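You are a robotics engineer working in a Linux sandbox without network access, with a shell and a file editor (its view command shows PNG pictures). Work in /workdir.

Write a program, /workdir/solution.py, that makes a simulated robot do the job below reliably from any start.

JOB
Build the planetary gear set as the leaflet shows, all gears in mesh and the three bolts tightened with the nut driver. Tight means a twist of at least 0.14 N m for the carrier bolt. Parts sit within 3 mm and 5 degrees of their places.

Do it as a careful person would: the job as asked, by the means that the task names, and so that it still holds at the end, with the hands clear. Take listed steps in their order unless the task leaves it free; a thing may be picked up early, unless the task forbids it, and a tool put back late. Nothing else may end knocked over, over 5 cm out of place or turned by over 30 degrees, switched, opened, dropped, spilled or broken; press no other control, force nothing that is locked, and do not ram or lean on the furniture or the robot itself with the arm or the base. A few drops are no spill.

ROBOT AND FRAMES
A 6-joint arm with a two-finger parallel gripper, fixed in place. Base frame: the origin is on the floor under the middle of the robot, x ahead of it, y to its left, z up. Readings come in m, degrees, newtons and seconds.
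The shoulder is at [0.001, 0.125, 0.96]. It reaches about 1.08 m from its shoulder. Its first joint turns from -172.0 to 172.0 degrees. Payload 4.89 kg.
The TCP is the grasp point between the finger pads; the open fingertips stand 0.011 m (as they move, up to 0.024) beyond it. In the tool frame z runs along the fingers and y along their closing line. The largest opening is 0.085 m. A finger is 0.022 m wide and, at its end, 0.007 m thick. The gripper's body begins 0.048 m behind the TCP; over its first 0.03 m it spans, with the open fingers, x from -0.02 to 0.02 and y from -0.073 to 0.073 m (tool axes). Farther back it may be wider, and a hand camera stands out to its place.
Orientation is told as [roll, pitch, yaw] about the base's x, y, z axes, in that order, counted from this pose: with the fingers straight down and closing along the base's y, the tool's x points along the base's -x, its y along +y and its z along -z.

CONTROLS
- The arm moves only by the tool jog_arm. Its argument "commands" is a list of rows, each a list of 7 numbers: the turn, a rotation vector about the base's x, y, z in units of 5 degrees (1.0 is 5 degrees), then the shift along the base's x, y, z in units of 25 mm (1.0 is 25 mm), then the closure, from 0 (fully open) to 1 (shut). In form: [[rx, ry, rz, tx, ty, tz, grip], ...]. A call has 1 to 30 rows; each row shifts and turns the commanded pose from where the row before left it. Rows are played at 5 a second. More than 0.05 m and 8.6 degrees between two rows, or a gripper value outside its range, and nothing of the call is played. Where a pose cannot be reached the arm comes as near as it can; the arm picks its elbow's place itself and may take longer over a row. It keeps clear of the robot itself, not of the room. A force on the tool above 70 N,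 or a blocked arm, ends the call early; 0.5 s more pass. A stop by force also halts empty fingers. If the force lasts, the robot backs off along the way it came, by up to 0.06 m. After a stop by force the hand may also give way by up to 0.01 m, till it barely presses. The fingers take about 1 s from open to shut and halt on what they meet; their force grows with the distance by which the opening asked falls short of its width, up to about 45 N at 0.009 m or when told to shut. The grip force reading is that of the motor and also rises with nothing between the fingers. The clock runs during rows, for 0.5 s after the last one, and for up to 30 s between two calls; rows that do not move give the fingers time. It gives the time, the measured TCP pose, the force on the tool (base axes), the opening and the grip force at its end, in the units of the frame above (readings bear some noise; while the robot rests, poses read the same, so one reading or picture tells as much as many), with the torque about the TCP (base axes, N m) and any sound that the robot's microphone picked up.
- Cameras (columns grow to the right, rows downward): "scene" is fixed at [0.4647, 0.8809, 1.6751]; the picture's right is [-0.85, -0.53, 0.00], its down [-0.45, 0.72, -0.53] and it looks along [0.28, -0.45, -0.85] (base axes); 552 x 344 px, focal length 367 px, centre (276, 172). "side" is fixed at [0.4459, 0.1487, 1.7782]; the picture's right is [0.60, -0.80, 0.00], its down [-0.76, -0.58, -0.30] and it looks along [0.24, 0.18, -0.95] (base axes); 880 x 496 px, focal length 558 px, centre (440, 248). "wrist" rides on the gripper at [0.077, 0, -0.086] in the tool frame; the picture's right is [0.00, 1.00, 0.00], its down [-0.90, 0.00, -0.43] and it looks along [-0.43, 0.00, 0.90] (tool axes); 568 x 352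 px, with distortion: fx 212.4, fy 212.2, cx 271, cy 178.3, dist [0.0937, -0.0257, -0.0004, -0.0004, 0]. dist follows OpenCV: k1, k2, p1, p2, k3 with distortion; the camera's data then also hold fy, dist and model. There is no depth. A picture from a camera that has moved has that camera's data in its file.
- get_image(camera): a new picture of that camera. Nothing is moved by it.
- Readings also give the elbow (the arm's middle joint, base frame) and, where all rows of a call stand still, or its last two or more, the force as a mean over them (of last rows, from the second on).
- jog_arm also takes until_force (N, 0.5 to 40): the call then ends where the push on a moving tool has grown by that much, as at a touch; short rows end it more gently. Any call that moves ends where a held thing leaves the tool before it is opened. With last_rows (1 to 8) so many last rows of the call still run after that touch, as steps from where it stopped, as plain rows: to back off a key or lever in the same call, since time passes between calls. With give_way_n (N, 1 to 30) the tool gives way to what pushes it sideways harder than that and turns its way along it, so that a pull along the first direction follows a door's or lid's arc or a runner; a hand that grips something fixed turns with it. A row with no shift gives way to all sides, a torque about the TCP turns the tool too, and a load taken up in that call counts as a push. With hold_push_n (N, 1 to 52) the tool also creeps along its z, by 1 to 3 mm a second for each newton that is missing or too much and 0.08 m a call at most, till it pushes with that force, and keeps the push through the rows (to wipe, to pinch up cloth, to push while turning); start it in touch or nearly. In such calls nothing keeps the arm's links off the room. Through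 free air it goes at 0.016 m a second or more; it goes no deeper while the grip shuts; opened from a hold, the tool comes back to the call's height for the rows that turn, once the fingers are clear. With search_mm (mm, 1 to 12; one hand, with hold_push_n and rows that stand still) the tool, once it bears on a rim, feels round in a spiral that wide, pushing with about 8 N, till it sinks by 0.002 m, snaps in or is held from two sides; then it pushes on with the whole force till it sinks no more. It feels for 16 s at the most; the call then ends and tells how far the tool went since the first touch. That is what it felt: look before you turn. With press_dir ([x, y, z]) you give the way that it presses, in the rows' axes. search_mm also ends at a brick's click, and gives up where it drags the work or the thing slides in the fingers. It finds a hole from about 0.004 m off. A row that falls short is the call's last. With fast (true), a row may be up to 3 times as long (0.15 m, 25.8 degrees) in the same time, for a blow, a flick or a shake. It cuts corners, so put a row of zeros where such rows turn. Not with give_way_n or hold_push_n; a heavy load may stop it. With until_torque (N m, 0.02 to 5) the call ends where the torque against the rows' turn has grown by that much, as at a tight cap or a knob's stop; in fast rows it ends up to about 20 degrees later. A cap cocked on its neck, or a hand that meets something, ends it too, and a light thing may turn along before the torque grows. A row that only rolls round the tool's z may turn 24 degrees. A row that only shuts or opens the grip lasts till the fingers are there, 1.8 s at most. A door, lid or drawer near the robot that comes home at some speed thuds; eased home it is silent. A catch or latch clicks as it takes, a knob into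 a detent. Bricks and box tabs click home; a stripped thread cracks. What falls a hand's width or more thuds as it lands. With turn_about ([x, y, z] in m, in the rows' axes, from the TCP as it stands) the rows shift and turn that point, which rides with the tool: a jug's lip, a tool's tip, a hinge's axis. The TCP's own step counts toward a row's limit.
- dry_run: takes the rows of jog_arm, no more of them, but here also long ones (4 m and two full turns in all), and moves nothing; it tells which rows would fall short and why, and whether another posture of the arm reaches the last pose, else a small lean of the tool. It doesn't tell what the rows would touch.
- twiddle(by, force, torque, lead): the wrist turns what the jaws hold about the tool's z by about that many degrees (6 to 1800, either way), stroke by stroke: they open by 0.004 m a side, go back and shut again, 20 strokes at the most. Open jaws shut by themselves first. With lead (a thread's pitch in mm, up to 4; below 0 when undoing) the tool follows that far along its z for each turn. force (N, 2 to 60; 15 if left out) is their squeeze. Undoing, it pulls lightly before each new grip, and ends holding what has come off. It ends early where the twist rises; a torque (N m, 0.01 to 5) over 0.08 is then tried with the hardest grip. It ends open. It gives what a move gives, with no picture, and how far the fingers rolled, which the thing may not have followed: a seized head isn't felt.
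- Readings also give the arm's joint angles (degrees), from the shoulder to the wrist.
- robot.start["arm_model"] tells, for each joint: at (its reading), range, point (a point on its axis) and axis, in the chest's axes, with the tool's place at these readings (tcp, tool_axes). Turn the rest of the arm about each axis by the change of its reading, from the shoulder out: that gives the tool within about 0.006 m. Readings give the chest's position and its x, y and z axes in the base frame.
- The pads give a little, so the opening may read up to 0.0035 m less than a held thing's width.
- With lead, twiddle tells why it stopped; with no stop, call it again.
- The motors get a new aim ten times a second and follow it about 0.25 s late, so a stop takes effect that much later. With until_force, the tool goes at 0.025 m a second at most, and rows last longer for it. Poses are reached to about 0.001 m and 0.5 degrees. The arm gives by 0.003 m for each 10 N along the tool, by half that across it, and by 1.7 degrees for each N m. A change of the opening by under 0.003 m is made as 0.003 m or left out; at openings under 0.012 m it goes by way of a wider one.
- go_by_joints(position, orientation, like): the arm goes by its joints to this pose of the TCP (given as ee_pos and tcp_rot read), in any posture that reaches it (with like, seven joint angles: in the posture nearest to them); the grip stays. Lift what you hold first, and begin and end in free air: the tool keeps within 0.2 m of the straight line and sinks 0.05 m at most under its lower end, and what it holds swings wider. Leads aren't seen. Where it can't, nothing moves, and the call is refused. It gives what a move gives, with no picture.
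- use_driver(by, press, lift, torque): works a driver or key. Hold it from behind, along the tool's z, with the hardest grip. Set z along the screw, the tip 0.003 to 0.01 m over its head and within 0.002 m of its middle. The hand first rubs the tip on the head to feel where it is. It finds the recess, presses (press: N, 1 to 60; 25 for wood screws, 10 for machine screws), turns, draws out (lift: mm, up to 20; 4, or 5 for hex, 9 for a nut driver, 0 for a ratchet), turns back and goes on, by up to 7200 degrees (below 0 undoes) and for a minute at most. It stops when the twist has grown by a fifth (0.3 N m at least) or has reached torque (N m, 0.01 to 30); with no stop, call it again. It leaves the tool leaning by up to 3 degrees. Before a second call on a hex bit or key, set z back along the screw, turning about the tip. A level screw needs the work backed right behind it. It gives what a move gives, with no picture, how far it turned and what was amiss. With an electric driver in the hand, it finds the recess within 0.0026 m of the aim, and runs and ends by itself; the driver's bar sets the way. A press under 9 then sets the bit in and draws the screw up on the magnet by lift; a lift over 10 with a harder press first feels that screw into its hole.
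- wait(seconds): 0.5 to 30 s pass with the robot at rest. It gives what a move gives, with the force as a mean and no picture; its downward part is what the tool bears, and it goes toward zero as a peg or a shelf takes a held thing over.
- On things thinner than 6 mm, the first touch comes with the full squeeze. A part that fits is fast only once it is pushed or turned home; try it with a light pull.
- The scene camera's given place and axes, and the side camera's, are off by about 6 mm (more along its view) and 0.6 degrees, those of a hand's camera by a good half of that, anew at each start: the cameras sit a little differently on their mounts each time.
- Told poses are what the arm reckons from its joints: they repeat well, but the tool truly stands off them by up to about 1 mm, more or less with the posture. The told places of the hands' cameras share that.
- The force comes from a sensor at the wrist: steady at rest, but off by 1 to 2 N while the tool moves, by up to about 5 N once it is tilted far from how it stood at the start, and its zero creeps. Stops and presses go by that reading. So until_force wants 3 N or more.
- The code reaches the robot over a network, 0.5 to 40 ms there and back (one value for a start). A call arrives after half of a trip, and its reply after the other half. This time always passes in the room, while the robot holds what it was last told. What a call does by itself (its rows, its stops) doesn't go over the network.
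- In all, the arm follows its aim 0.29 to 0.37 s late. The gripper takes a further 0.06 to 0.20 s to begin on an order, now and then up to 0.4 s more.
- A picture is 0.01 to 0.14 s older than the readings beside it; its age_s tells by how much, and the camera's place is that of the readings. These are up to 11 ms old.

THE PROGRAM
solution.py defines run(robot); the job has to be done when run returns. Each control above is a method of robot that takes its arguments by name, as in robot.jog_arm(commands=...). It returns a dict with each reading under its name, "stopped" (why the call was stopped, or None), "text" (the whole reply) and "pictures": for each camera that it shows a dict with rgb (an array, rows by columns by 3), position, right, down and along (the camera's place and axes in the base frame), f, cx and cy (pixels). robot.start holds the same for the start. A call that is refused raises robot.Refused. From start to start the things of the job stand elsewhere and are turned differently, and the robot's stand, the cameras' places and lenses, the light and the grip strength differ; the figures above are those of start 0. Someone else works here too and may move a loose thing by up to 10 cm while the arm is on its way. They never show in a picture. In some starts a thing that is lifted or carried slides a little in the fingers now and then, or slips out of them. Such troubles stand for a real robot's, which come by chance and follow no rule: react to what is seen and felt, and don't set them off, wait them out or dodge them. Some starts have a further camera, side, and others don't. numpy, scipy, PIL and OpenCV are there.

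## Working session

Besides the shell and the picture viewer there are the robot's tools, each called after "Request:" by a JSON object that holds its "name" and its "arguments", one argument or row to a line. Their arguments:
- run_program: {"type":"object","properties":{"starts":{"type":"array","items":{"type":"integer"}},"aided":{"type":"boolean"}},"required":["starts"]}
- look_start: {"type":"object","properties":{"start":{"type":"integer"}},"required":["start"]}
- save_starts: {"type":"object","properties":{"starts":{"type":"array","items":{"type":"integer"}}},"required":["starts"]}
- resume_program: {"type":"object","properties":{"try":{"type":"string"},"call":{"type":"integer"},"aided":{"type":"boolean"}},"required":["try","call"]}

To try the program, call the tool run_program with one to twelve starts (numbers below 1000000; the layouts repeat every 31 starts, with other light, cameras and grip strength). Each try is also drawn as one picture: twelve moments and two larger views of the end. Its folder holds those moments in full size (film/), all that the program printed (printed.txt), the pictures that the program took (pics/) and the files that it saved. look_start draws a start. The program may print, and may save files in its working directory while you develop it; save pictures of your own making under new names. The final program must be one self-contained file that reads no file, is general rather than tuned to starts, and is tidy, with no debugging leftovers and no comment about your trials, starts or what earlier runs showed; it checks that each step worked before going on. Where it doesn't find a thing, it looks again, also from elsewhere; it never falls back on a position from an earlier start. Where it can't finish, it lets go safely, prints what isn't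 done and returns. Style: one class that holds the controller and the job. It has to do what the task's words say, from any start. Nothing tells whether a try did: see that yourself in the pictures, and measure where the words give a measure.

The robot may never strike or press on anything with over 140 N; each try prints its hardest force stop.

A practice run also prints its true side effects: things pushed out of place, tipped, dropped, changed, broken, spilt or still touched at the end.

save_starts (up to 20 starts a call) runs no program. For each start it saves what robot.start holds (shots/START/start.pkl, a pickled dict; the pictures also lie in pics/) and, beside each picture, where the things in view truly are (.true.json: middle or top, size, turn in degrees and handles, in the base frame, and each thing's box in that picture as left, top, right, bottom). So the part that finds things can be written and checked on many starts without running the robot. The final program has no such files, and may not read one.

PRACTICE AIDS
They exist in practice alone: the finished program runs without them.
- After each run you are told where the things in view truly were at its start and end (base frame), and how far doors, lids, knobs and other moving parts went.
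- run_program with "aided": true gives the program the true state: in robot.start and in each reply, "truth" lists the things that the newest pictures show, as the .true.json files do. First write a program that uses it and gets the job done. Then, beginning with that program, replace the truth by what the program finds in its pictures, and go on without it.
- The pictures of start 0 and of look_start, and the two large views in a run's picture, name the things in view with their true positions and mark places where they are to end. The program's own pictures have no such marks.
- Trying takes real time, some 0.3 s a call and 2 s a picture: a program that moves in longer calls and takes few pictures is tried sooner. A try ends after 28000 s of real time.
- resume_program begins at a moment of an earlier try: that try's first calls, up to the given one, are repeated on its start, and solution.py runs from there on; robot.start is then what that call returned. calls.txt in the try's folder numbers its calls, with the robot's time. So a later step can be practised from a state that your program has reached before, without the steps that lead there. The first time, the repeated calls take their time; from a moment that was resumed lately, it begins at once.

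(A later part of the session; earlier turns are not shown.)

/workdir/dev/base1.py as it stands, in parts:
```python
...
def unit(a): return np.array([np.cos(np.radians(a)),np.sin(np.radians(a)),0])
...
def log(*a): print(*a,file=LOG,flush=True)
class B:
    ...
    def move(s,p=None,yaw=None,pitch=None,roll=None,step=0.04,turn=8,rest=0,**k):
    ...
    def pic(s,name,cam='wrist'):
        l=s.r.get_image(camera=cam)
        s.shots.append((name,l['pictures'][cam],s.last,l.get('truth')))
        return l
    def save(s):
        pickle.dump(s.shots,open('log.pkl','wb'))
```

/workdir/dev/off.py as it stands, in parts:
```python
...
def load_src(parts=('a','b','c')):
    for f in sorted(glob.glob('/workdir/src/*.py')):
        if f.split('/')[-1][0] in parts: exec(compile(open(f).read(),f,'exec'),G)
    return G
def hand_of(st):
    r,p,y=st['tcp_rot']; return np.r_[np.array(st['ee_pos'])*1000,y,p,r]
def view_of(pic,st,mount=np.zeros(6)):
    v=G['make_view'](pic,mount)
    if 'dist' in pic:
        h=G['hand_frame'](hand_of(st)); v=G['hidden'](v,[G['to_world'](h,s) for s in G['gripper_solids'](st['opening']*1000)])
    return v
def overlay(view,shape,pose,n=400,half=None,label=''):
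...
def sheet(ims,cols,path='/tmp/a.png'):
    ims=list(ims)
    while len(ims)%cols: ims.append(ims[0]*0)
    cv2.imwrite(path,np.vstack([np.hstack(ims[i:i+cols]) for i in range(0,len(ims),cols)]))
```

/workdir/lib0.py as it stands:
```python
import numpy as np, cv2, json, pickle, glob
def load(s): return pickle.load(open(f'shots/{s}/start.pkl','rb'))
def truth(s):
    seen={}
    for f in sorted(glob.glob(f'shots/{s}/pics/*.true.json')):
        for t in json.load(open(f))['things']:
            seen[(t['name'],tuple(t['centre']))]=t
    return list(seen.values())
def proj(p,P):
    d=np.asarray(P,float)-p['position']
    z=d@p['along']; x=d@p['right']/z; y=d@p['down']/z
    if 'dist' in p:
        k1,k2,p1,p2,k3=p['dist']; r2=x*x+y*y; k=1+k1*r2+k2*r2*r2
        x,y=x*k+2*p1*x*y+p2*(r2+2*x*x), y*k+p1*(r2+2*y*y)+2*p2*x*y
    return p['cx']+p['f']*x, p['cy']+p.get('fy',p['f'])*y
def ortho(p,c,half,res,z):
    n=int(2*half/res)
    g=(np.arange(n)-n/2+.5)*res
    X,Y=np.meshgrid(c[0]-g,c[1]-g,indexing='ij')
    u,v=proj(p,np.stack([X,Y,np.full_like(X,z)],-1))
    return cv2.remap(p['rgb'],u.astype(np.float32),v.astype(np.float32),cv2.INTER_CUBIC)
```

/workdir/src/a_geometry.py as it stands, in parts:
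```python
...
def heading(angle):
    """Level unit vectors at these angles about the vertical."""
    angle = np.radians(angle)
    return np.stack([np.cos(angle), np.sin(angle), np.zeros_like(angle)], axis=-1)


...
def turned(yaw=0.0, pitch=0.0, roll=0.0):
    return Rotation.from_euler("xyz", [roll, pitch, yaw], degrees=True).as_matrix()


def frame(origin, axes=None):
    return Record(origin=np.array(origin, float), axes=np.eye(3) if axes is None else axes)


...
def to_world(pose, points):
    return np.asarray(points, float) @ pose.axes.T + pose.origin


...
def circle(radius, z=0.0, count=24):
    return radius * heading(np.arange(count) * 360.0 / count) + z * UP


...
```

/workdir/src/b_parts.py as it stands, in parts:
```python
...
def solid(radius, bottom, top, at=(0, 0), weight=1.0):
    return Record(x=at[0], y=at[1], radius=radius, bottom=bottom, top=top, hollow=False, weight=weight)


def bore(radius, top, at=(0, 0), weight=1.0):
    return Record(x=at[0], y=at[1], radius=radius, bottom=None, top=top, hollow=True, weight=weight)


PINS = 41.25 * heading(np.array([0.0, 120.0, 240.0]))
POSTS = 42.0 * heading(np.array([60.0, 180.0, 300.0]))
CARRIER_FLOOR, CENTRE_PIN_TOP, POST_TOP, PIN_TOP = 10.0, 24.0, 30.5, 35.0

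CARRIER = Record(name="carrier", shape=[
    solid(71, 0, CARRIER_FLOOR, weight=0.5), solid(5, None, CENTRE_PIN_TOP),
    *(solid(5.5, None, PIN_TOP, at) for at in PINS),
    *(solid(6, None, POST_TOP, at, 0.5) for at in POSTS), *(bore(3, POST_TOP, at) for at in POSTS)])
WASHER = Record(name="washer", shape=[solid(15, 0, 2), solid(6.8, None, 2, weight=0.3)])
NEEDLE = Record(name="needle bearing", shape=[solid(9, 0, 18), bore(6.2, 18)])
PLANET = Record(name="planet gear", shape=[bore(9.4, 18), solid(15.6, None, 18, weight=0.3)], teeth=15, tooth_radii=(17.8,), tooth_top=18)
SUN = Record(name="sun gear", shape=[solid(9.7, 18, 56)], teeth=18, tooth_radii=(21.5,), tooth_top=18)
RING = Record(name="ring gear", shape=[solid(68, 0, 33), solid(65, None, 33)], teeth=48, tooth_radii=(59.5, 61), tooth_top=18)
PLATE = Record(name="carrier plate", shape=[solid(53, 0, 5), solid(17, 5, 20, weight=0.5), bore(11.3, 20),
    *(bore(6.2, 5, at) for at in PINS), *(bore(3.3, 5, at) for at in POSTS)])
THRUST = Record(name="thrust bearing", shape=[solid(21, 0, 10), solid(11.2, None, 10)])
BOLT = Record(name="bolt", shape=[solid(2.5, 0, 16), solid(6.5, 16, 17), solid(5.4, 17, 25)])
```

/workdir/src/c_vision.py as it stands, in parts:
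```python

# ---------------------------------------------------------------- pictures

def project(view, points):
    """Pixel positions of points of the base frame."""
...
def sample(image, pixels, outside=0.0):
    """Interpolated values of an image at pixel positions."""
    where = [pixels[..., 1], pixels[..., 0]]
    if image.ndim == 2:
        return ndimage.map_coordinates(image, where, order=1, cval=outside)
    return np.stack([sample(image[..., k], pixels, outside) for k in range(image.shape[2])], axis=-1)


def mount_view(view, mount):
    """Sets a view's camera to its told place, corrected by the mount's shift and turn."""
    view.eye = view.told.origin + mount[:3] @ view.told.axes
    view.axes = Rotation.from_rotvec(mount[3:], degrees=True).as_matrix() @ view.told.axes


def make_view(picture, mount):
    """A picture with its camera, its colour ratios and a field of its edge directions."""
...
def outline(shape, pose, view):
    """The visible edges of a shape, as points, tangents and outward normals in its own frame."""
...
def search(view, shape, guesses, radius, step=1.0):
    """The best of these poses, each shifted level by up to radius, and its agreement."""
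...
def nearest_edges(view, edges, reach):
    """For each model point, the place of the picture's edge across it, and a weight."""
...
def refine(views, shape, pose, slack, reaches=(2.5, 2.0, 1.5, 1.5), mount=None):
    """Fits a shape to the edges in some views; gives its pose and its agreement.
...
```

View /tmp/a.png

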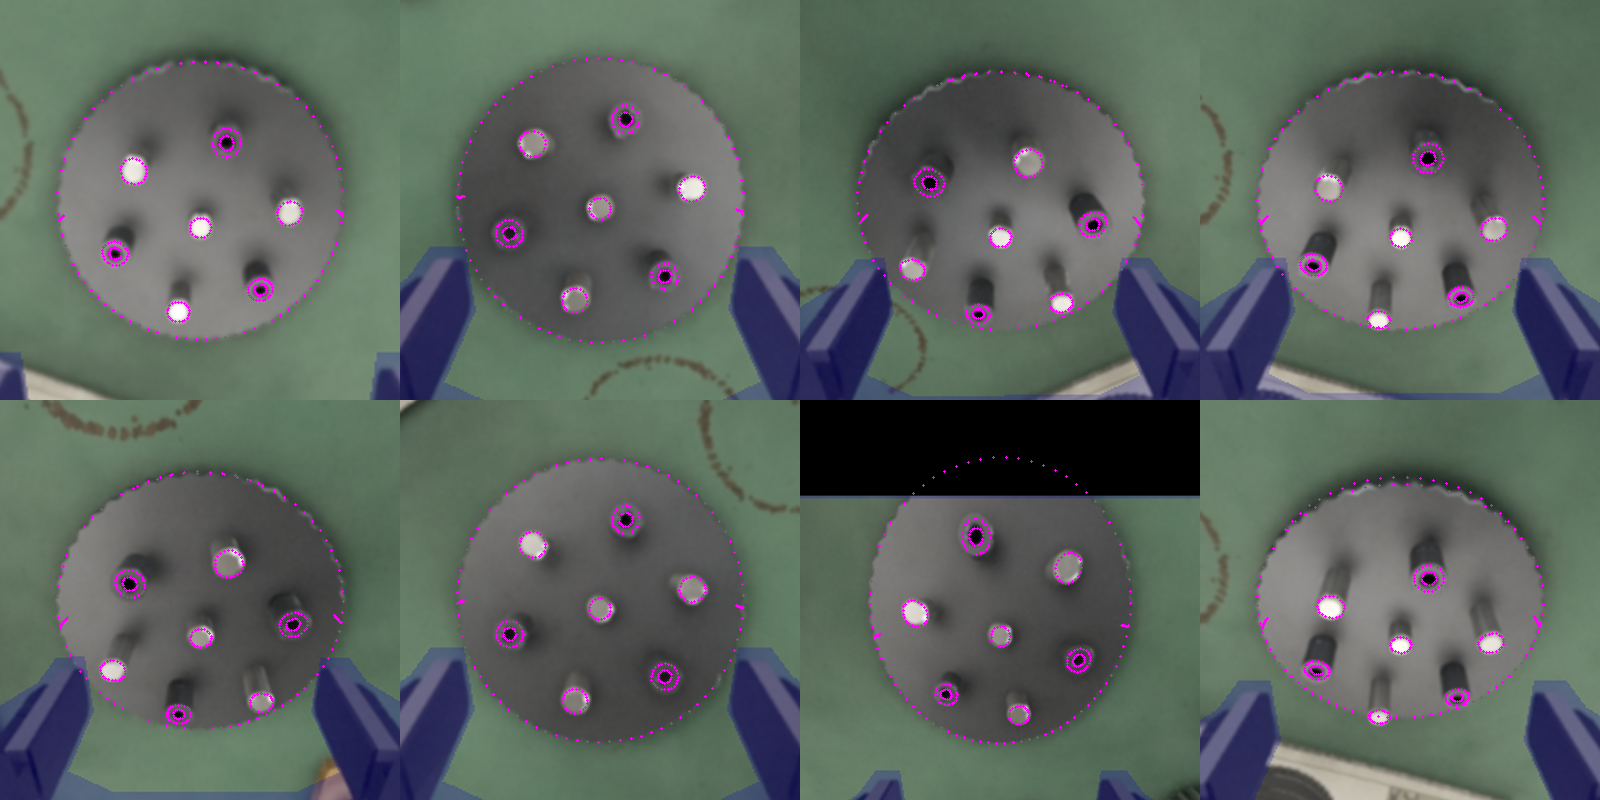

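```bash
cd /workdir && cat > dev/geofit.py <<'EOF'
import sys; sys.path.insert(0,'/workdir/dev')
from off import *
load_src('abc'); globals().update(G)
np.set_printoptions(precision=2,suppress=True,linewidth=170)
def geofit(sets,gen,par,slack,iters=3,reach=1.5,extra=False,prior=1.0):
    """sets: list of dict(views,pose,mount or None); gen(par)->shape"""
    names=list(par); x=np.array([par[k] for k in names],float)
    for it in range(iters):
        H=np.eye(len(x))/prior**2; g=np.zeros(len(x)); tot=0;n=0
        for S in sets:
            sh=gen(dict(zip(names,x)))
            S['pose'],S['score']=refine(S['views'],sh,S['pose'],slack,(reach+1,reach,reach),S.get('mount'))
            pose=S['pose']; E=[outline(sh,pose,v) for v in S['views']]; M=[nearest_edges(v,e,reach) for v,e in zip(S['views'],E)]
            def res(pts,pose): return np.concatenate([((project(v,to_world(pose,p))-m[0])*e.across).sum(1) for v,p,e,m in zip(S['views'],pts,E,M)])
            P0=[e.points for e in E]; r=res(P0,pose); w=np.concatenate([m[1] for m in M])/(1+(r/0.4)**2)
            Jx=[]
            for k in range(len(x)):
                x2=x.copy(); x2[k]+=1e-4; s2=gen(dict(zip(names,x2)))
                P=[outline(s2,pose,v).points for v in S['views']]
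                P=[p if p.shape==q.shape else q for p,q in zip(P,P0)]
                Jx.append((res(P,pose)-r)/1e-4)
            Jp=[]
            for k in range(6):
                d=np.zeros(6); d[k]=slack[k]*0.01
                Jp.append((res(P0,frame(pose.origin+d[:3],Rotation.from_rotvec(d[3:],degrees=True).as_matrix()@pose.axes))-r)/0.01)
            if S.get('mount') is not None:
                for k,sl in enumerate([5,5,5,.6,.6,.6]):
                    m=S['mount'].copy(); m[k]+=sl*0.01
                    for v in S['views']: mount_view(v,m)
                    Jp.append((res(P0,pose)-r)/0.01)
                for v in S['views']: mount_view(v,S['mount'])
            Jx=np.clip(np.array(Jx).T,-20,20); Jp=np.array(Jp).T
            A=np.linalg.inv(Jp.T*w@Jp+np.eye(Jp.shape[1])); Bm=Jx.T*w@Jp
            H+=Jx.T*w@Jx-Bm@A@Bm.T; g+=Jx.T*w@r
            tot+=(w*r*r).sum(); n+=w.sum()
        x-=np.linalg.solve(H,g)
        print('rms %.3f score %.3f'%(np.sqrt(tot/n),np.mean([S['score'] for S in sets])),{k:round(v,2) for k,v in zip(names,x)})
    return dict(zip(names,x))
EOF
cat > /tmp/t3.py <<'EOF'
import sys; sys.path.insert(0,'/workdir/dev')
from geofit import *
sets=[]
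for s in (31,1,4,10,14,19,21,28,6,12):
    L=pickle.load(open(f'/workdir/runs/008_start{s}/log.pkl','rb'))
    C=[x for x in L if x[0]=='carrier']
    t=[t for t in C[0][3] if t['name']=='planet carrier'][0]
    mount=pickle.load(open(f'/workdir/runs/008_start{s}/mount.pkl','rb')); vs=[view_of(p,st,mount) for _,p,st,_ in C]
    sets.append(dict(views=vs,pose=frame([t['centre'][0]*1000,t['centre'][1]*1000,740],turned(t['yaw'])),mount=mount,s=s,true=np.r_[np.array(t['centre'][:2])*1000,740]))
def gen(p):
    P=p['pr']*heading(np.array([0.,120,240])); Q=p['qr']*heading(np.array([60.,180,300]))
    return [solid(p['R'],None,p['fl'],weight=.5),solid(p['cr'],None,p['ct']),*(solid(p['r'],None,35,a) for a in P),*(solid(p['q'],None,p['qt'],a,.5) for a in Q),*(bore(p['h'],p['ht'],a) for a in Q)]
geofit(sets,gen,dict(R=71,fl=10,cr=5,ct=24,pr=41.25,r=5.5,qr=42,q=6,qt=30.5,h=3,ht=30.5),(5,5,5,.05,.05,5),5)
for S in sets: print(S['s'],S['pose'].origin-S['true'],S['mount'])
EOF
python3 /tmp/t3.py
```

```text
rms 0.433 score 0.695 {'R': np.float64(70.84), 'fl': np.float64(10.39), 'cr': np.float64(4.98), 'ct': np.float64(24.6), 'pr': np.float64(41.21), 'r': np.float64(5.57), 'qr': np.float64(41.95), 'q': np.float64(6.18), 'qt': np.float64(30.5), 'h': np.float64(3.02), 'ht': np.float64(31.17)}
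rms 0.409 score 0.713 {'R': np.float64(70.71), 'fl': np.float64(10.72), 'cr': np.float64(4.93), 'ct': np.float64(25.09), 'pr': np.float64(41.18), 'r': np.float64(5.67), 'qr': np.float64(41.89), 'q': np.float64(6.33), 'qt': np.float64(30.69), 'h': np.float64(3.04), 'ht': np.float64(31.64)}
rms 0.391 score 0.719 {'R': np.float64(70.6), 'fl': np.float64(10.95), 'cr': np.float64(4.86), 'ct': np.float64(25.43), 'pr': np.float64(41.15), 'r': np.float64(5.75), 'qr': np.float64(41.85), 'q': np.float64(6.49), 'qt': np.float64(30.93), 'h': np.float64(3.06), 'ht': np.float64(31.92)}
rms 0.379 score 0.721 {'R': np.float64(70.52), 'fl': np.float64(11.08), 'cr': np.float64(4.81), 'ct': np.float64(25.63), 'pr': np.float64(41.13), 'r': np.float64(5.8), 'qr': np.float64(41.83), 'q': np.float64(6.66), 'qt': np.float64(31.24), 'h': np.float64(3.07), 'ht': np.float64(32.05)}
rms 0.372 score 0.720 {'R': np.float64(70.47), 'fl': np.float64(11.17), 'cr': np.float64(4.75), 'ct': np.float64(25.74), 'pr': np.float64(41.12), 'r': np.float64(5.83), 'qr': np.float64(41.82), 'q': np.float64(6.83), 'qt': np.float64(31.61), 'h': np.float64(3.08), 'ht': np.float64(32.12)}
31 [-0.07 -0.2  -1.04] [ 0.25  0.28 -2.5  -0.2  -0.03  0.14]
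1 [-0.65  0.34 -1.03] [ 2.43  2.09 -7.08  0.   -0.15  0.31]
4 [-1.42  0.12 -1.77] [ 2.05 -0.54 -6.46 -0.21  0.    0.24]
10 [ 0.07  0.03 -1.17] [-1.65  0.91 -1.89  0.01 -0.45  0.4 ]
14 [ 0.26  0.04 -0.93] [ 3.69  1.6  -0.42 -0.05 -0.44  0.1 ]
19 [-0.26 -0.54 -1.28] [-1.33 -2.74  5.86 -0.3  -0.12 -0.17]
21 [-0.82 -0.19 -1.05] [ 0.04 -1.73 -1.58  0.19 -0.07 -0.17]
28 [-0.02  0.12 -1.49] [ 3.48 -1.44 -1.24  0.02  0.15  0.06]
6 [-0.46 -1.35 -0.75] [ 1.56  1.11 -3.79 -0.52 -0.19  0.28]
12 [-0.04 -0.89 -1.25] [ 0.68  1.32 -1.58 -0.05 -0.03  0.06]
```

```bash
cd /workdir && cat > /tmp/t4.py <<'EOF'
import sys; sys.path.insert(0,'/workdir/dev')
from geofit import *
for r in ('004_start0','005_start0','006_start18'):
    L=pickle.load(open(f'/workdir/runs/{r}/log.pkl','rb'))
    print(r,[(i,x[0]) for i,x in enumerate(L)])
L=pickle.load(open(f'/workdir/runs/006_start18/log.pkl','rb'))
for i,x in enumerate(L):
    if x[0]=='carrier': print(i,hand_of(x[2]))
EOF
python3 /tmp/t4.py
```

```text
004_start0 [(0, 'car_hi'), (1, 'car0'), (2, 'car90'), (3, 'car-90'), (4, 'car_top'), (5, 'bronze thrust washer'), (6, 'bronze thrust washer_top'), (7, 'needle bearing'), (8, 'needle bearing_top'), (9, 'planet gear'), (10, 'planet gear_top'), (11, 'sun gear'), (12, 'sun gear_top'), (13, 'ring gear'), (14, 'ring gear_top'), (15, 'carrier plate'), (16, 'carrier plate_top'), (17, 'thrust bearing'), (18, 'thrust bearing_top'), (19, 'carrier bolt'), (20, 'carrier bolt_top'), (21, 'drv')]
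005_start0 [(0, 'g0.00'), (1, 'g0.10'), (2, 'g0.20'), (3, 'g0.30'), (4, 'g0.40'), (5, 'g0.50'), (6, 'g0.60'), (7, 'g0.70'), (8, 'g0.80'), (9, 'g0.85'), (10, 'g0.90'), (11, 'g0.95'), (12, 'g1.00')]
006_start18 [(0, 'carrier'), (1, 'carrier'), (2, 'carrier'), (3, 'carrier'), (4, 'carrier'), (5, 'carrier'), (6, 'carrier'), (7, 'carrier'), (8, 'carrier'), (9, 'planet'), (10, 'planet'), (11, 'planet'), (12, 'planet'), (13, 'planet'), (14, 'planet'), (15, 'thrust'), (16, 'thrust'), (17, 'thrust'), (18, 'thrust'), (19, 'thrust'), (20, 'thrust'), (21, 'ring'), (22, 'ring'), (23, 'ring'), (24, 'ring'), (25, 'ring'), (26, 'ring'), (27, 'plate'), (28, 'plate'), (29, 'plate'), (30, 'plate'), (31, 'plate'), (32, 'plate'), (33, 'plate'), (34, 'plate'), (35, 'plate'), (36, 'washer'), (37, 'washer'), (38, 'washer'), (39, 'washer'), (40, 'washer'), (41, 'washer'), (42, 'bolt'), (43, 'bolt'), (44, 'bolt'), (45, 'bolt'), (46, 'bolt'), (47, 'bolt'), (48, 'bolt'), (49, 'bolt'), (50, 'bolt'), (51, 'bolt'), (52, 'needle'), (53, 'needle'), (54, 'needle'), (55, 'needle'), (56, 'needle'), (57, 'needle'), (58, 'sun'), (59, 'sun'), (60, 'sun'), (61, 'survey'), (62, 'survey'), (63, 'survey'), (64, 'survey')]
0 [579.4 589.5 799.9 -71.4   0.2   0. ]
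1 [579.4 589.5 799.9 -11.5   0.    0. ]
2 [579.5 589.5 800.   48.8   0.1   0.1]
3 [579.7 589.5 800.2 108.4  -0.1   0.1]
4 [579.6 589.4 800.1 168.6  -0.2  -0.2]
5 [559.9 593.5 800.5 168.7  25.   -0.2]
6 [573.4 608.3 800.6 108.7  25.2  -0.1]
7 [598.8 586.1 800.6 -11.1  25.1  -0.1]
8 [585.7 571.  800.2 -71.2  24.9  -0.2]
```

```bash
cd /workdir && python3 - <<'EOF'
import re
s=open('src/b_parts.py').read()
s=s.replace("10.0, 24.0, 30.5, 35.0","10.0, 25.0, 31.0, 35.0")
s=s.replace("""solid(71, 0, CARRIER_FLOOR, weight=0.5), solid(5, None, CENTRE_PIN_TOP),
    *(solid(5.5, None, PIN_TOP, at) for at in PINS),
    *(solid(6, None, POST_TOP, at, 0.5) for at in POSTS), *(bore(3, POST_TOP, at) for at in POSTS)])""","""solid(70.6, None, CARRIER_FLOOR, weight=0.5), solid(4.75, None, 24.6),
    *(solid(5.85, None, 34.0, at) for at in PINS),
    *(solid(7, None, POST_TOP, at, 0.5) for at in POSTS), *(bore(3.1, POST_TOP, at) for at in POSTS)])""")
open('src/b_parts.py','w').write(s)
EOF
cat > /tmp/t5.py <<'EOF'
import sys; sys.path.insert(0,'/workdir/dev')
from geofit import *
L=pickle.load(open(f'/workdir/runs/006_start18/log.pkl','rb'))
mount=np.array([-3.5,1.1,-3.0,0.18,0.04,0.53])
TN={'carrier':('planet carrier',CARRIER),'planet':('planet gear',PLANET),'thrust':('thrust bearing',THRUST),'ring':('ring gear',RING),'plate':('carrier plate',PLATE),'washer':('bronze thrust washer',WASHER),'bolt':('carrier bolt',BOLT),'needle':('needle bearing',NEEDLE),'sun':('sun gear',SUN)}
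ims=[]; OUT={}
for k,(tn,kind) in TN.items():
    C=[x for x in L if x[0]==k]; vs=[view_of(p,st,mount) for _,p,st,_ in C]
    h=np.mean([hand_of(x[2])[:2] for x in C],0)
    t=min([t for t in C[1][3] if t['name']==tn],key=lambda t:np.linalg.norm(np.array(t['centre'][:2])*1000-h))
    c=np.array(t['centre'])*1000
    if k=='bolt':
        best=[]
        for a in range(0,360,10):
            ax=turned(a,90); best.append(frame(np.r_[c[:2],746.5]-12.5*ax[:,2],ax))
        pose,sc=search(vs[0],kind.shape,best,3,1)
    else: pose=frame([c[0],c[1],t['foot_top_z'][0]*1000],turned(t['yaw']))
    pose,sc=refine(vs,kind.shape,pose,(3,3,2,.05,.05,3) if k!='bolt' else (3,3,2,5,5,5),(4,3,2,1.5,1.5),mount if k=='carrier' else None)
    print(k,round(sc,2),pose.origin-[c[0],c[1],t['foot_top_z'][0]*1000],mount if k=='carrier' else '')
    OUT[k]=(vs,pose)
    for v in (vs[1],vs[-1]):
        ims.append(overlay(v,kind.shape,pose,n=300,label=k))
sheet(ims,6)
pickle.dump((OUT,mount),open('/tmp/o6.pkl','wb'))
EOF
python3 /tmp/t5.py
```

```text
carrier 0.69 [ 1.02 -0.88 -0.21] [-3.61  1.8  -2.17 -0.08 -0.05  0.31]
planet 0.77 [-0.28 -1.54  0.17] 
thrust 0.79 [ 0.96 -1.12 -0.37] 
ring 0.42 [ 0.62 -0.75 -1.05] 
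plate 0.76 [ 1.06 -0.49 -0.29] 
washer 0.69 [ 0.89 -1.    0.21] 
bolt 0.31 [ -8.01 -10.5    7.05] 
needle 0.61 [ 0.92 -0.63  0.64] 
sun 0.63 [ 0.21 -0.38 -0.21] 
```

View /tmp/a.png

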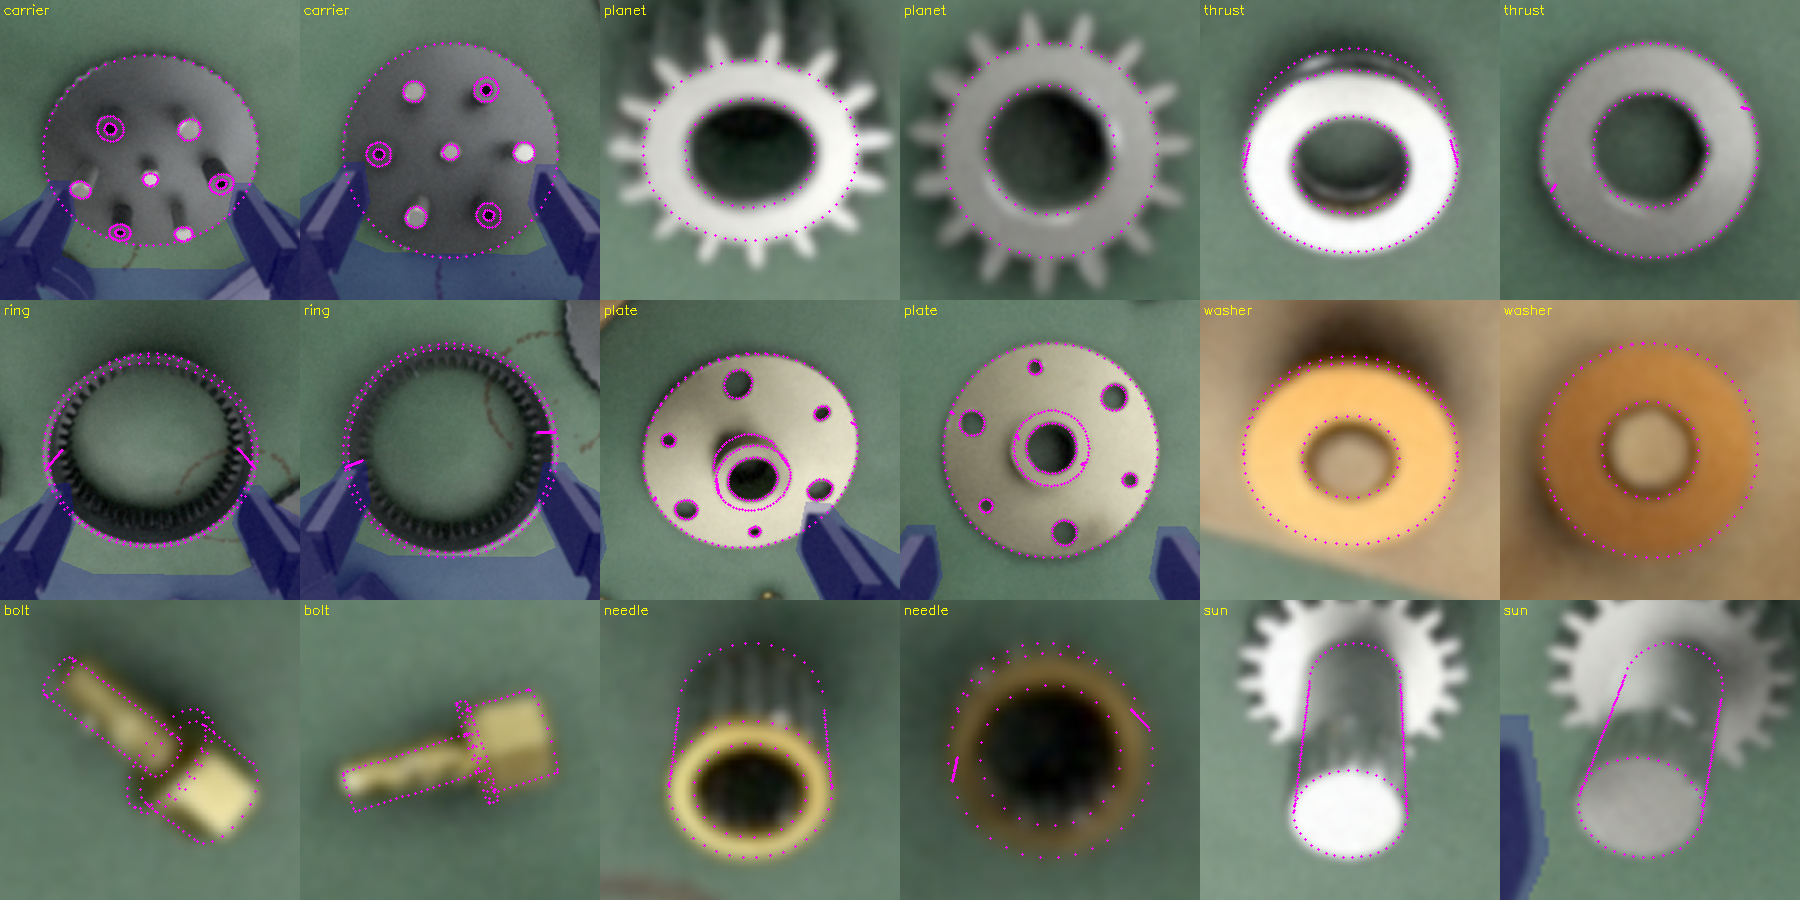

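```bash
cd /workdir && cat > /tmp/t6.py <<'EOF'
import sys; sys.path.insert(0,'/workdir/dev')
from geofit import *
import lib0
ims=[]
for s in (0,3,6,9,13,18,19,23,27,35,62,66):
    d=lib0.load(s); p=d['pictures']['scene']; v=make_view(p,np.zeros(6))
    X,Y=np.meshgrid(np.arange(1300,0,-4.),np.arange(1250,-750,-4.),indexing='ij')
    uv=project(v,np.stack([X,Y,np.full_like(X,740)],-1)).astype(np.float32)
    a=cv2.remap(p['rgb'][:,:,::-1].copy(),uv[...,0],uv[...,1],cv2.INTER_LINEAR)
    for r in (400,925): cv2.circle(a,(int(1250/4),int(1240/4)),int(r/4),(0,255,255),1)
    cv2.putText(a,str(s),(3,14),0,.5,(0,255,255),1); ims.append(a)
sheet(ims,3)
EOF
PYTHONPATH=. python3 /tmp/t6.py
```

```text
Traceback (most recent call last):
  File "/tmp/t6.py", line 2, in <module>
    from geofit import *
  File "/workdir/dev/geofit.py", line 2, in <module>
    from off import *
  File "/workdir/dev/off.py", line 2, in <module>
    import numpy as np, cv2
ModuleNotFoundError: No module named 'cv2'
```

View /tmp/a.png

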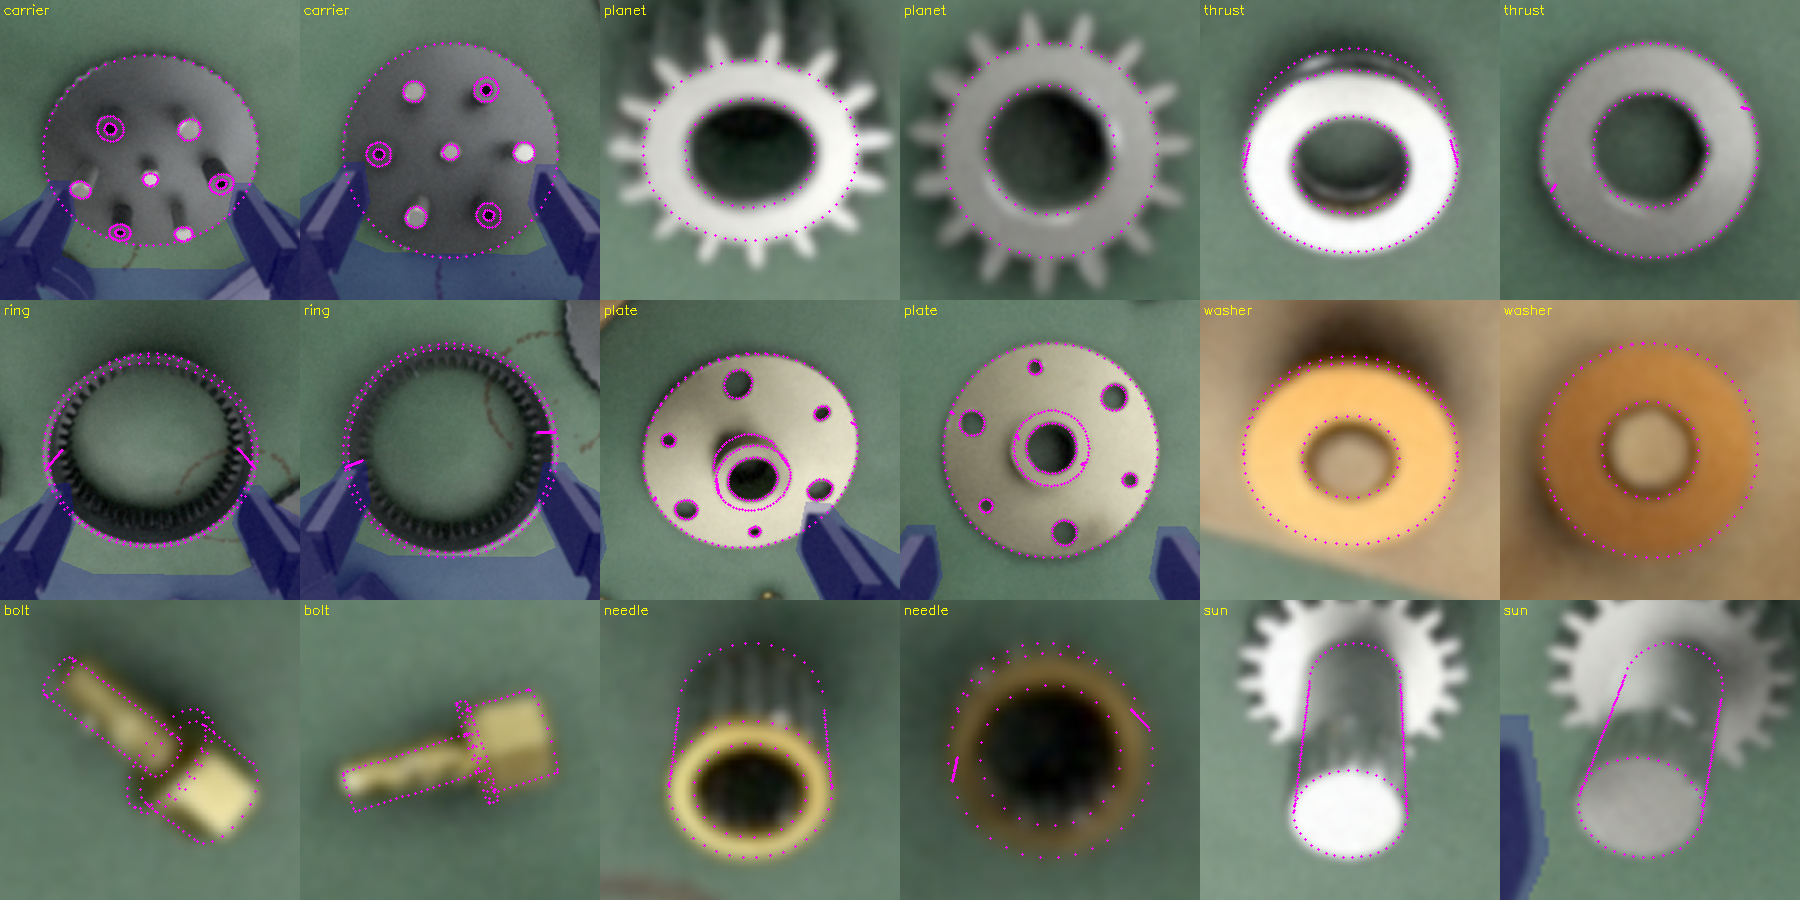

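```bash
cd /workdir && sed -i "s#sys.path.insert(0,'/workdir/dev')#sys.path[:0]=['/workdir/dev','/workdir']#" /tmp/t6.py && python3 /tmp/t6.py && echo ok
```

```text
ok
```

View /tmp/a.png

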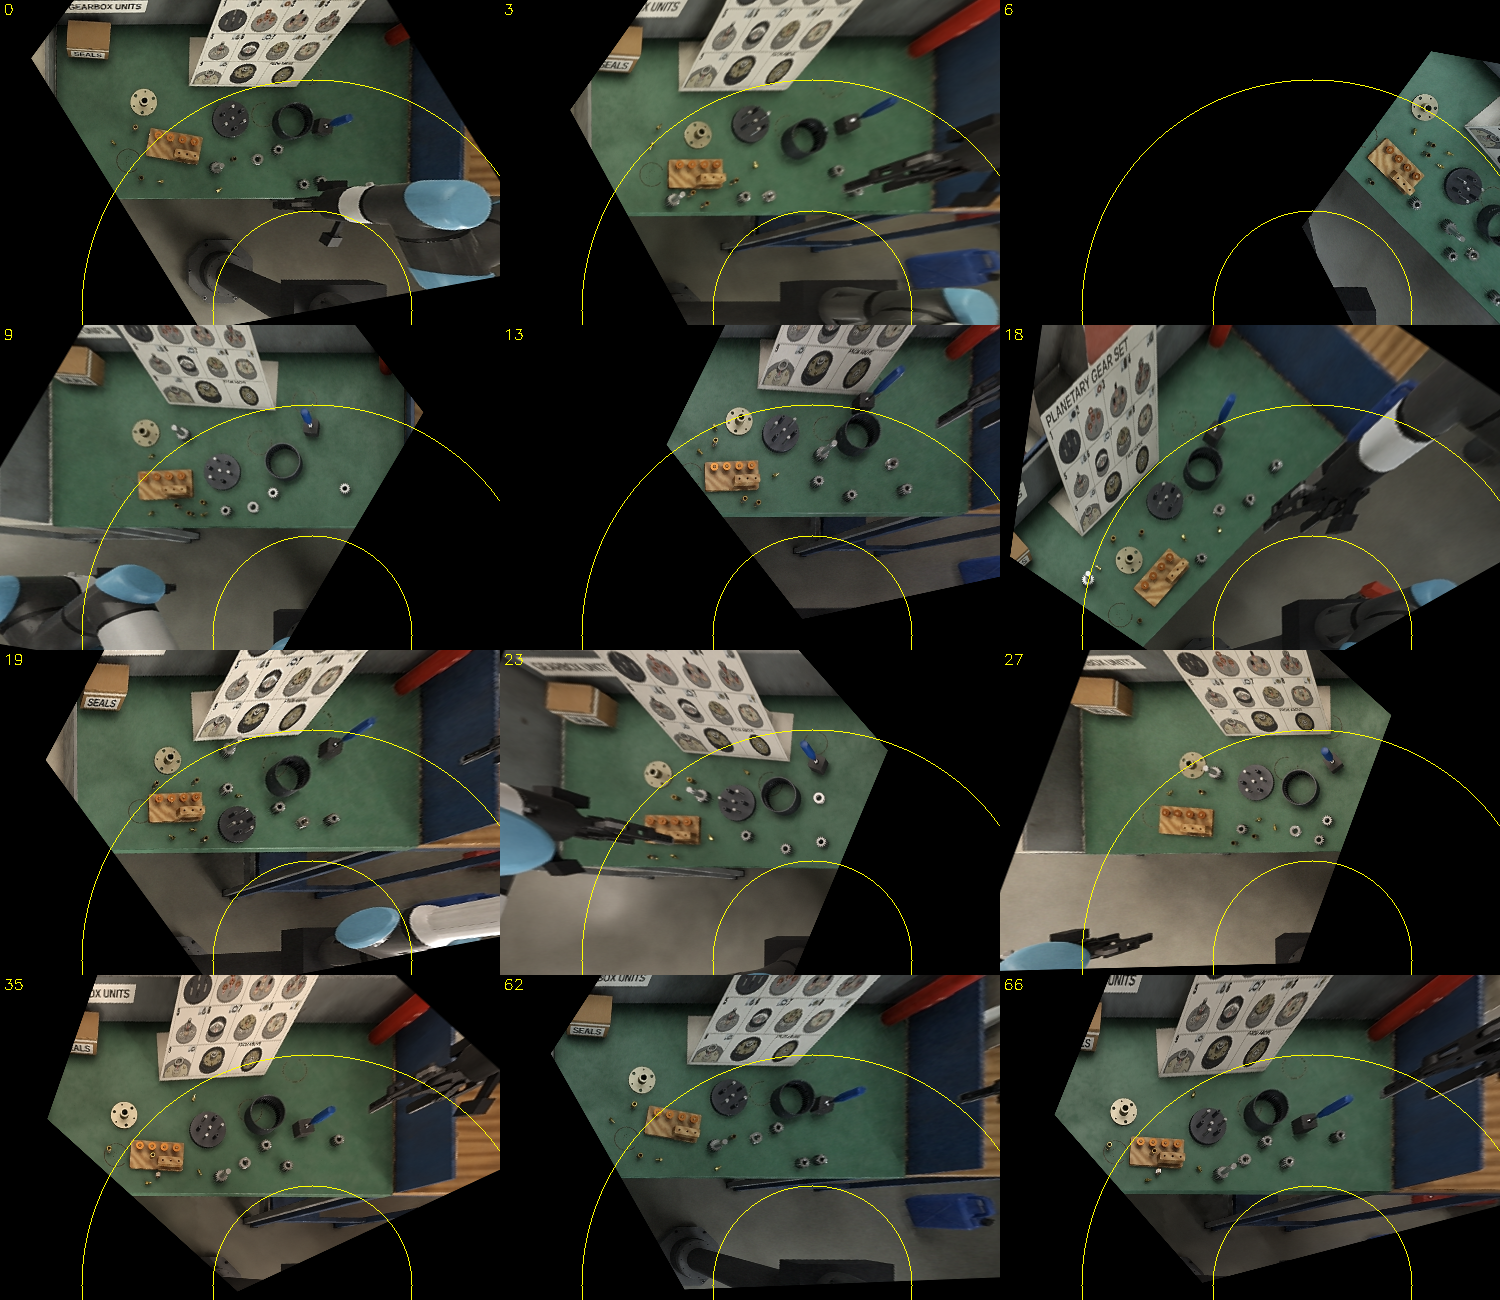

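```bash
cd /workdir && cat > /tmp/t7.py <<'EOF'
import sys; sys.path[:0]=['/workdir/dev','/workdir']
from geofit import *
import warnings; warnings.simplefilter('ignore')
rows=[]
for s in (1,4,21,28):
    L=pickle.load(open(f'/workdir/runs/008_start{s}/log.pkl','rb')); mount=pickle.load(open(f'/workdir/runs/008_start{s}/mount.pkl','rb'))
    vs=[view_of(p,st,mount) for n,p,st,_ in L if n=='survey']
    c=np.array([t['centre'] for t in L[0][3]])*1000; lo=c.min(0)-80; hi=c.max(0)+80; m=(lo+hi)/2
    X,Y=np.meshgrid(np.arange(m[0]+280,m[0]-280,-2.)[:280],np.arange(m[1]+560,m[1]-560,-2.)[:560],indexing='ij')
    def stack(z):
        P=np.stack([X,Y,np.full_like(X,z)],-1); F=[]
        for v in vs:
            uv=project(v,P).astype(np.float32)
            f=cv2.remap(np.dstack([v.red,v.blue,v.light,v.clear]),uv,None,cv2.INTER_LINEAR)
            d=P-v.eye; ok=(f[...,3]>.99)&(np.hypot(d[...,0],d[...,1])<1.15*-d[...,2])
            f[~ok]=np.nan; F.append(f[...,:3])
        return np.array(F)
    F=stack(745); g=F[...,0]<-0.12
    r0=np.median(F[...,0][g]); b0=np.median(F[...,1][g]); print(s,r0,b0,[round(float(np.median(f[...,0][k])),2) for f,k in zip(F,g)],[round(float(np.median(f[...,1][k])),2) for f,k in zip(F,g)])
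    R=F[...,0]-r0; B=F[...,1]-b0
    A=np.nanmin(R,0)
    F2=stack(752); Q=-(F2[...,1]-b0)-0.355*(F2[...,0]-r0)
    rows.append(np.hstack([cv2.applyColorMap(np.nan_to_num(np.clip(A/0.5,0,1)*255).astype(np.uint8),cv2.COLORMAP_INFERNO),cv2.applyColorMap(np.nan_to_num(np.clip(np.nanmean(np.maximum(Q,0),0)/0.25,0,1)*255).astype(np.uint8),cv2.COLORMAP_INFERNO),np.nan_to_num(np.clip(np.dstack([np.exp(np.nanmedian(F[...,2]+F[...,1],0)),np.exp(np.nanmedian(F[...,2],0)),np.exp(np.nanmedian(F[...,2]+F[...,0],0))]),0,255)).astype(np.uint8)]))
cv2.imwrite('/tmp/a.png',np.vstack(rows))
EOF
python3 /tmp/t7.py
```

```text
1 -0.24662462 -0.20663211 [-0.21, -0.23, -0.26, -0.27, -0.27, -0.24, -0.22, -0.25, -0.26, -0.24, -0.23, -0.23] [-0.19, -0.19, -0.21, -0.22, -0.21, -0.2, -0.19, -0.21, -0.21, -0.21, -0.21, -0.2]
4 -0.19749242 -0.2833258 [-0.2, -0.21, -0.21, -0.2, -0.19, -0.19, -0.18, -0.19, -0.19, -0.2, -0.2, -0.19] [-0.28, -0.28, -0.28, -0.28, -0.28, -0.28, -0.28, -0.28, -0.29, -0.29, -0.29, -0.28]
21 -0.24212782 -0.19758582 [-0.24, -0.25, -0.26, -0.25, -0.24, -0.23, -0.22, -0.23, -0.23, -0.24, -0.25, -0.25] [-0.19, -0.19, -0.2, -0.2, -0.2, -0.2, -0.19, -0.2, -0.2, -0.21, -0.2, -0.2]
28 -0.3103125 -0.25286043 [-0.3, -0.31, -0.31, -0.32, -0.32, -0.32, -0.31, -0.3, -0.31, -0.31, -0.3, -0.3] [-0.25, -0.25, -0.25, -0.25, -0.25, -0.25, -0.25, -0.25, -0.25, -0.26, -0.26, -0.26]
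```

View /tmp/a.png

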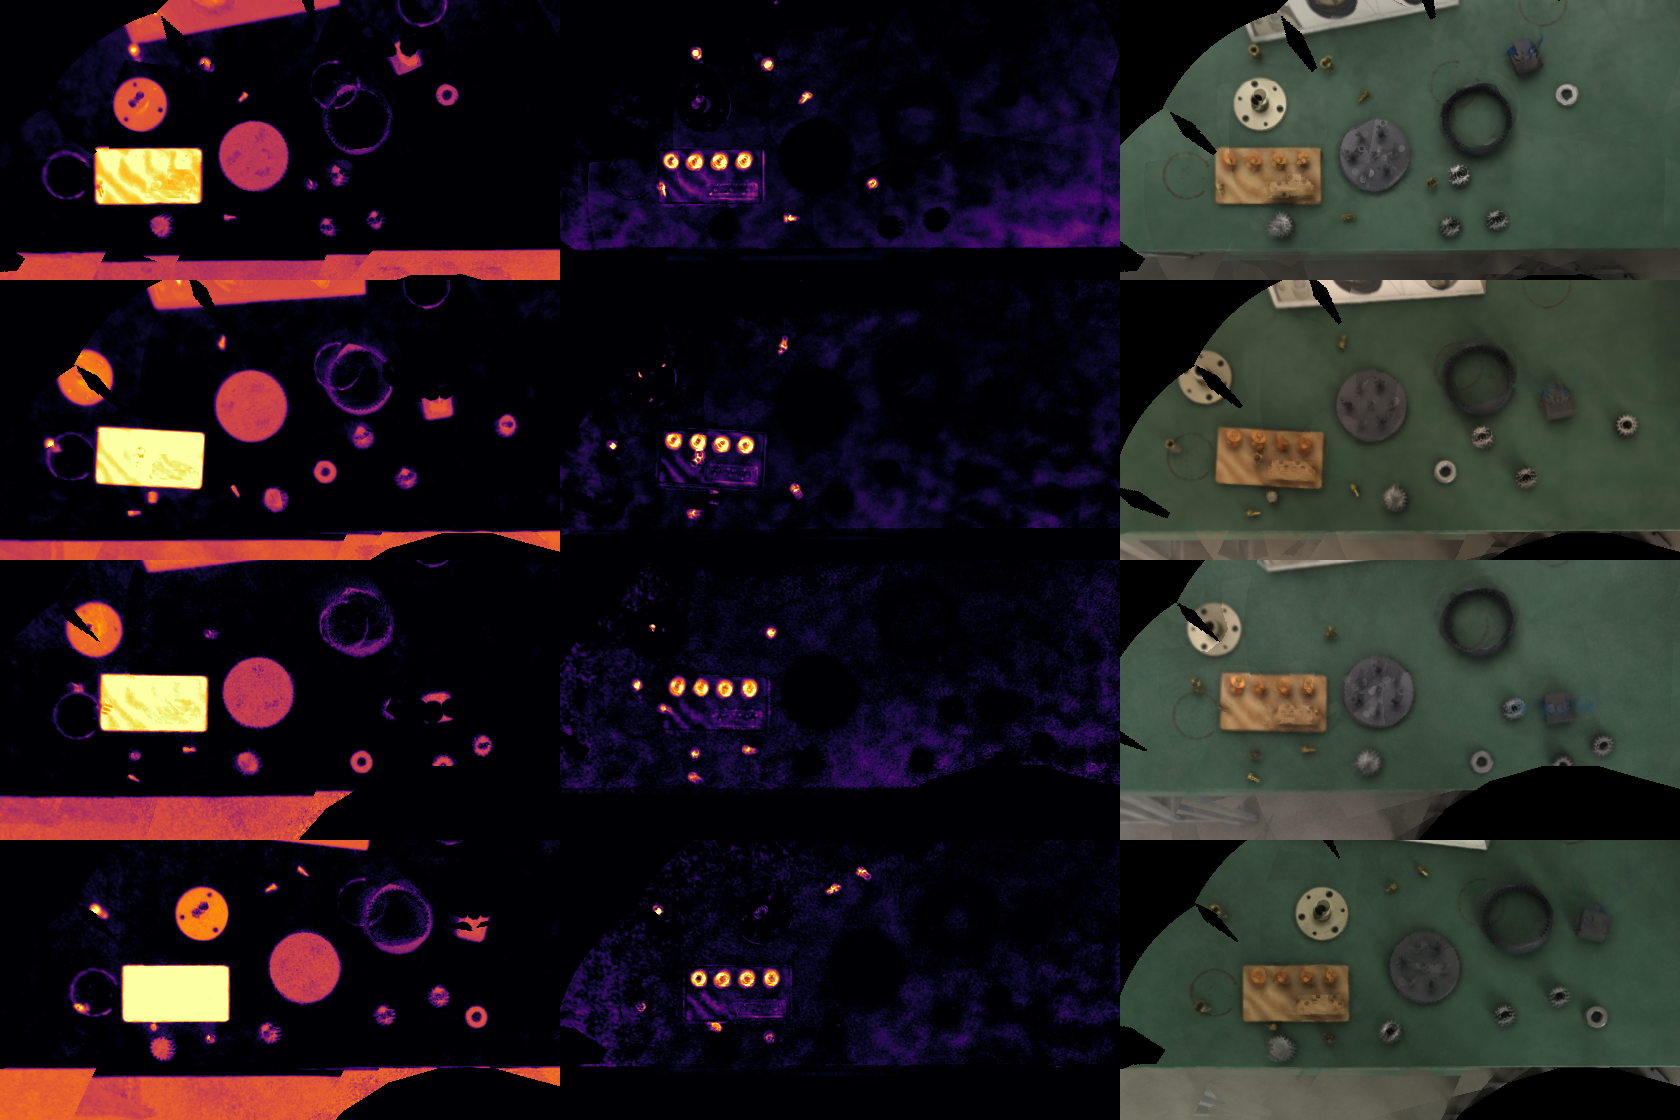

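```bash
cd /workdir && cat > /tmp/t8.py <<'EOF'
import sys; sys.path[:0]=['/workdir/dev','/workdir']
from geofit import *
import warnings; warnings.simplefilter('ignore')
for s in (31,1,19):
    L=pickle.load(open(f'/workdir/runs/008_start{s}/log.pkl','rb')); mount=pickle.load(open(f'/workdir/runs/008_start{s}/mount.pkl','rb'))
    vs=[view_of(p,st,mount) for n,p,st,_ in L if n=='survey']
    X,Y=np.meshgrid(np.arange(300,1200,3.),np.arange(-400,900,3.),indexing='ij')
    for z in range(800,900,10):
        P=np.stack([X,Y,np.full_like(X,z)],-1); F=[]
        for v in vs:
            uv=project(v,P).astype(np.float32); f=cv2.remap(np.dstack([v.blue-v.red,v.clear]),uv,None,cv2.INTER_LINEAR); f[f[...,1]<.99]=np.nan; F.append(f[...,0])
        F=np.array(F); m=(np.nanmin(F,0)>0.7)&(np.isfinite(F).sum(0)>=3)
        n,lab,st,cen=cv2.connectedComponentsWithStats(m.astype(np.uint8))
        k=[i for i in range(1,n) if -150<cen[i][0]*3-400<300]
        print(s,z,[(300+cen[i][1]*3).round(1).item() for i in k],[(cen[i][0]*3-400).round(1).item() for i in k],[np.sqrt(st[i,4]*9/np.pi).round(1).item() for i in k])
    if s==31:
        # leaflet: plane sweep
        for y0 in (200,350):
          for z in (760,800,840,880):
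            best=[]
            for x in np.arange(940,1150,2.):
                P=np.stack(np.meshgrid([x],np.arange(y0-60,y0+60,1.5),[z]),-1).reshape(-1,3); V=[]
                for v in vs:
                    uv=project(v,P)
                    if sample(v.clear,uv).min()>.99: a=sample(v.light,uv); V.append((a-a.mean())/(a.std()+.05))
                if len(V)>1: V=np.array(V); C=V@V.T/V.shape[1]; best.append(((C.sum()-np.trace(C))/len(V)/(len(V)-1),x,len(V)))
            print(y0,z,max(best) if best else None)
EOF
python3 /tmp/t8.py
```

```text
31 800 [770.6] [-12.9] [12.0]
31 810 [769.8] [-13.0] [13.3]
31 820 [768.7] [-12.7] [13.0]
31 830 [767.4] [-13.3] [12.4]
31 840 [765.4] [-14.0] [10.4]
31 850 [759.0, 768.0] [-11.5, -22.0] [3.4, 2.9]
31 860 [] [] []
31 870 [] [] []
31 880 [] [] []
31 890 [] [] []
200 760 (np.float32(0.845264), np.float64(940.0), 3)
200 800 (np.float32(0.098885834), np.float64(1056.0), 2)
200 840 None
200 880 None
350 760 (np.float32(0.824415), np.float64(942.0), 3)
350 800 (np.float32(0.35912317), np.float64(950.0), 2)
350 840 None
350 880 None
1 800 [874.9] [68.8] [12.8]
1 810 [873.7] [68.5] [14.1]
1 820 [871.4] [70.8] [12.4]
1 830 [868.2] [75.7] [8.6]
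1 840 [869.6] [80.9] [4.5]
1 850 [] [] []
1 860 [] [] []
1 870 [] [] []
1 880 [] [] []
1 890 [] [] []
19 800 [869.0] [-41.5] [11.2]
19 810 [861.7] [-40.9] [7.8]
19 820 [] [] []
19 830 [] [] []
19 840 [] [] []
19 850 [] [] []
19 860 [] [] []
19 870 [] [] []
19 880 [] [] []
19 890 [] [] []
```

```bash
cd /workdir && cp dev/base1.py solution.py && cat >> solution.py <<'EOF'
def run(robot):
    b=B(robot)
    d=np.array([.769,-.013,0])
    b.move([.62,.0,.98],0,0)
    for y,pit,z,back in ((0,0,.90,0),(0,-25,.86,.06),(-60,0,.90,0),(-90,25,.89,.0),(60,-25,.86,.06),(-60,-25,.86,.06)):
        b.move(d+[0,0,z]-unit(y)*back,y,pit,rest=2); b.pic('driver')
    b.move([.62,.0,.98],0,0)
    for y in (0,-40,40):
        b.move([.70,.28,1.0],y,-35,rest=2); b.pic('leaflet')
    b.move([.60,.25,1.05],0,0)
    b.move([.62,.40,1.15],0,0,70,rest=2); b.pic('hand','side'); b.pic('hand','scene')
    b.move([.62,.30,1.15],0,0,0,rest=2); b.pic('hand','side'); b.pic('hand','scene')
    b.move([.62,.30,1.15],120,0,0,rest=2); b.pic('hand','side'); b.pic('hand','scene')
    b.move([.62,.40,1.15],170,60,0,rest=2); b.pic('hand','side'); b.pic('hand','scene')
    b.save()
EOF
```

```text
(no output)
```

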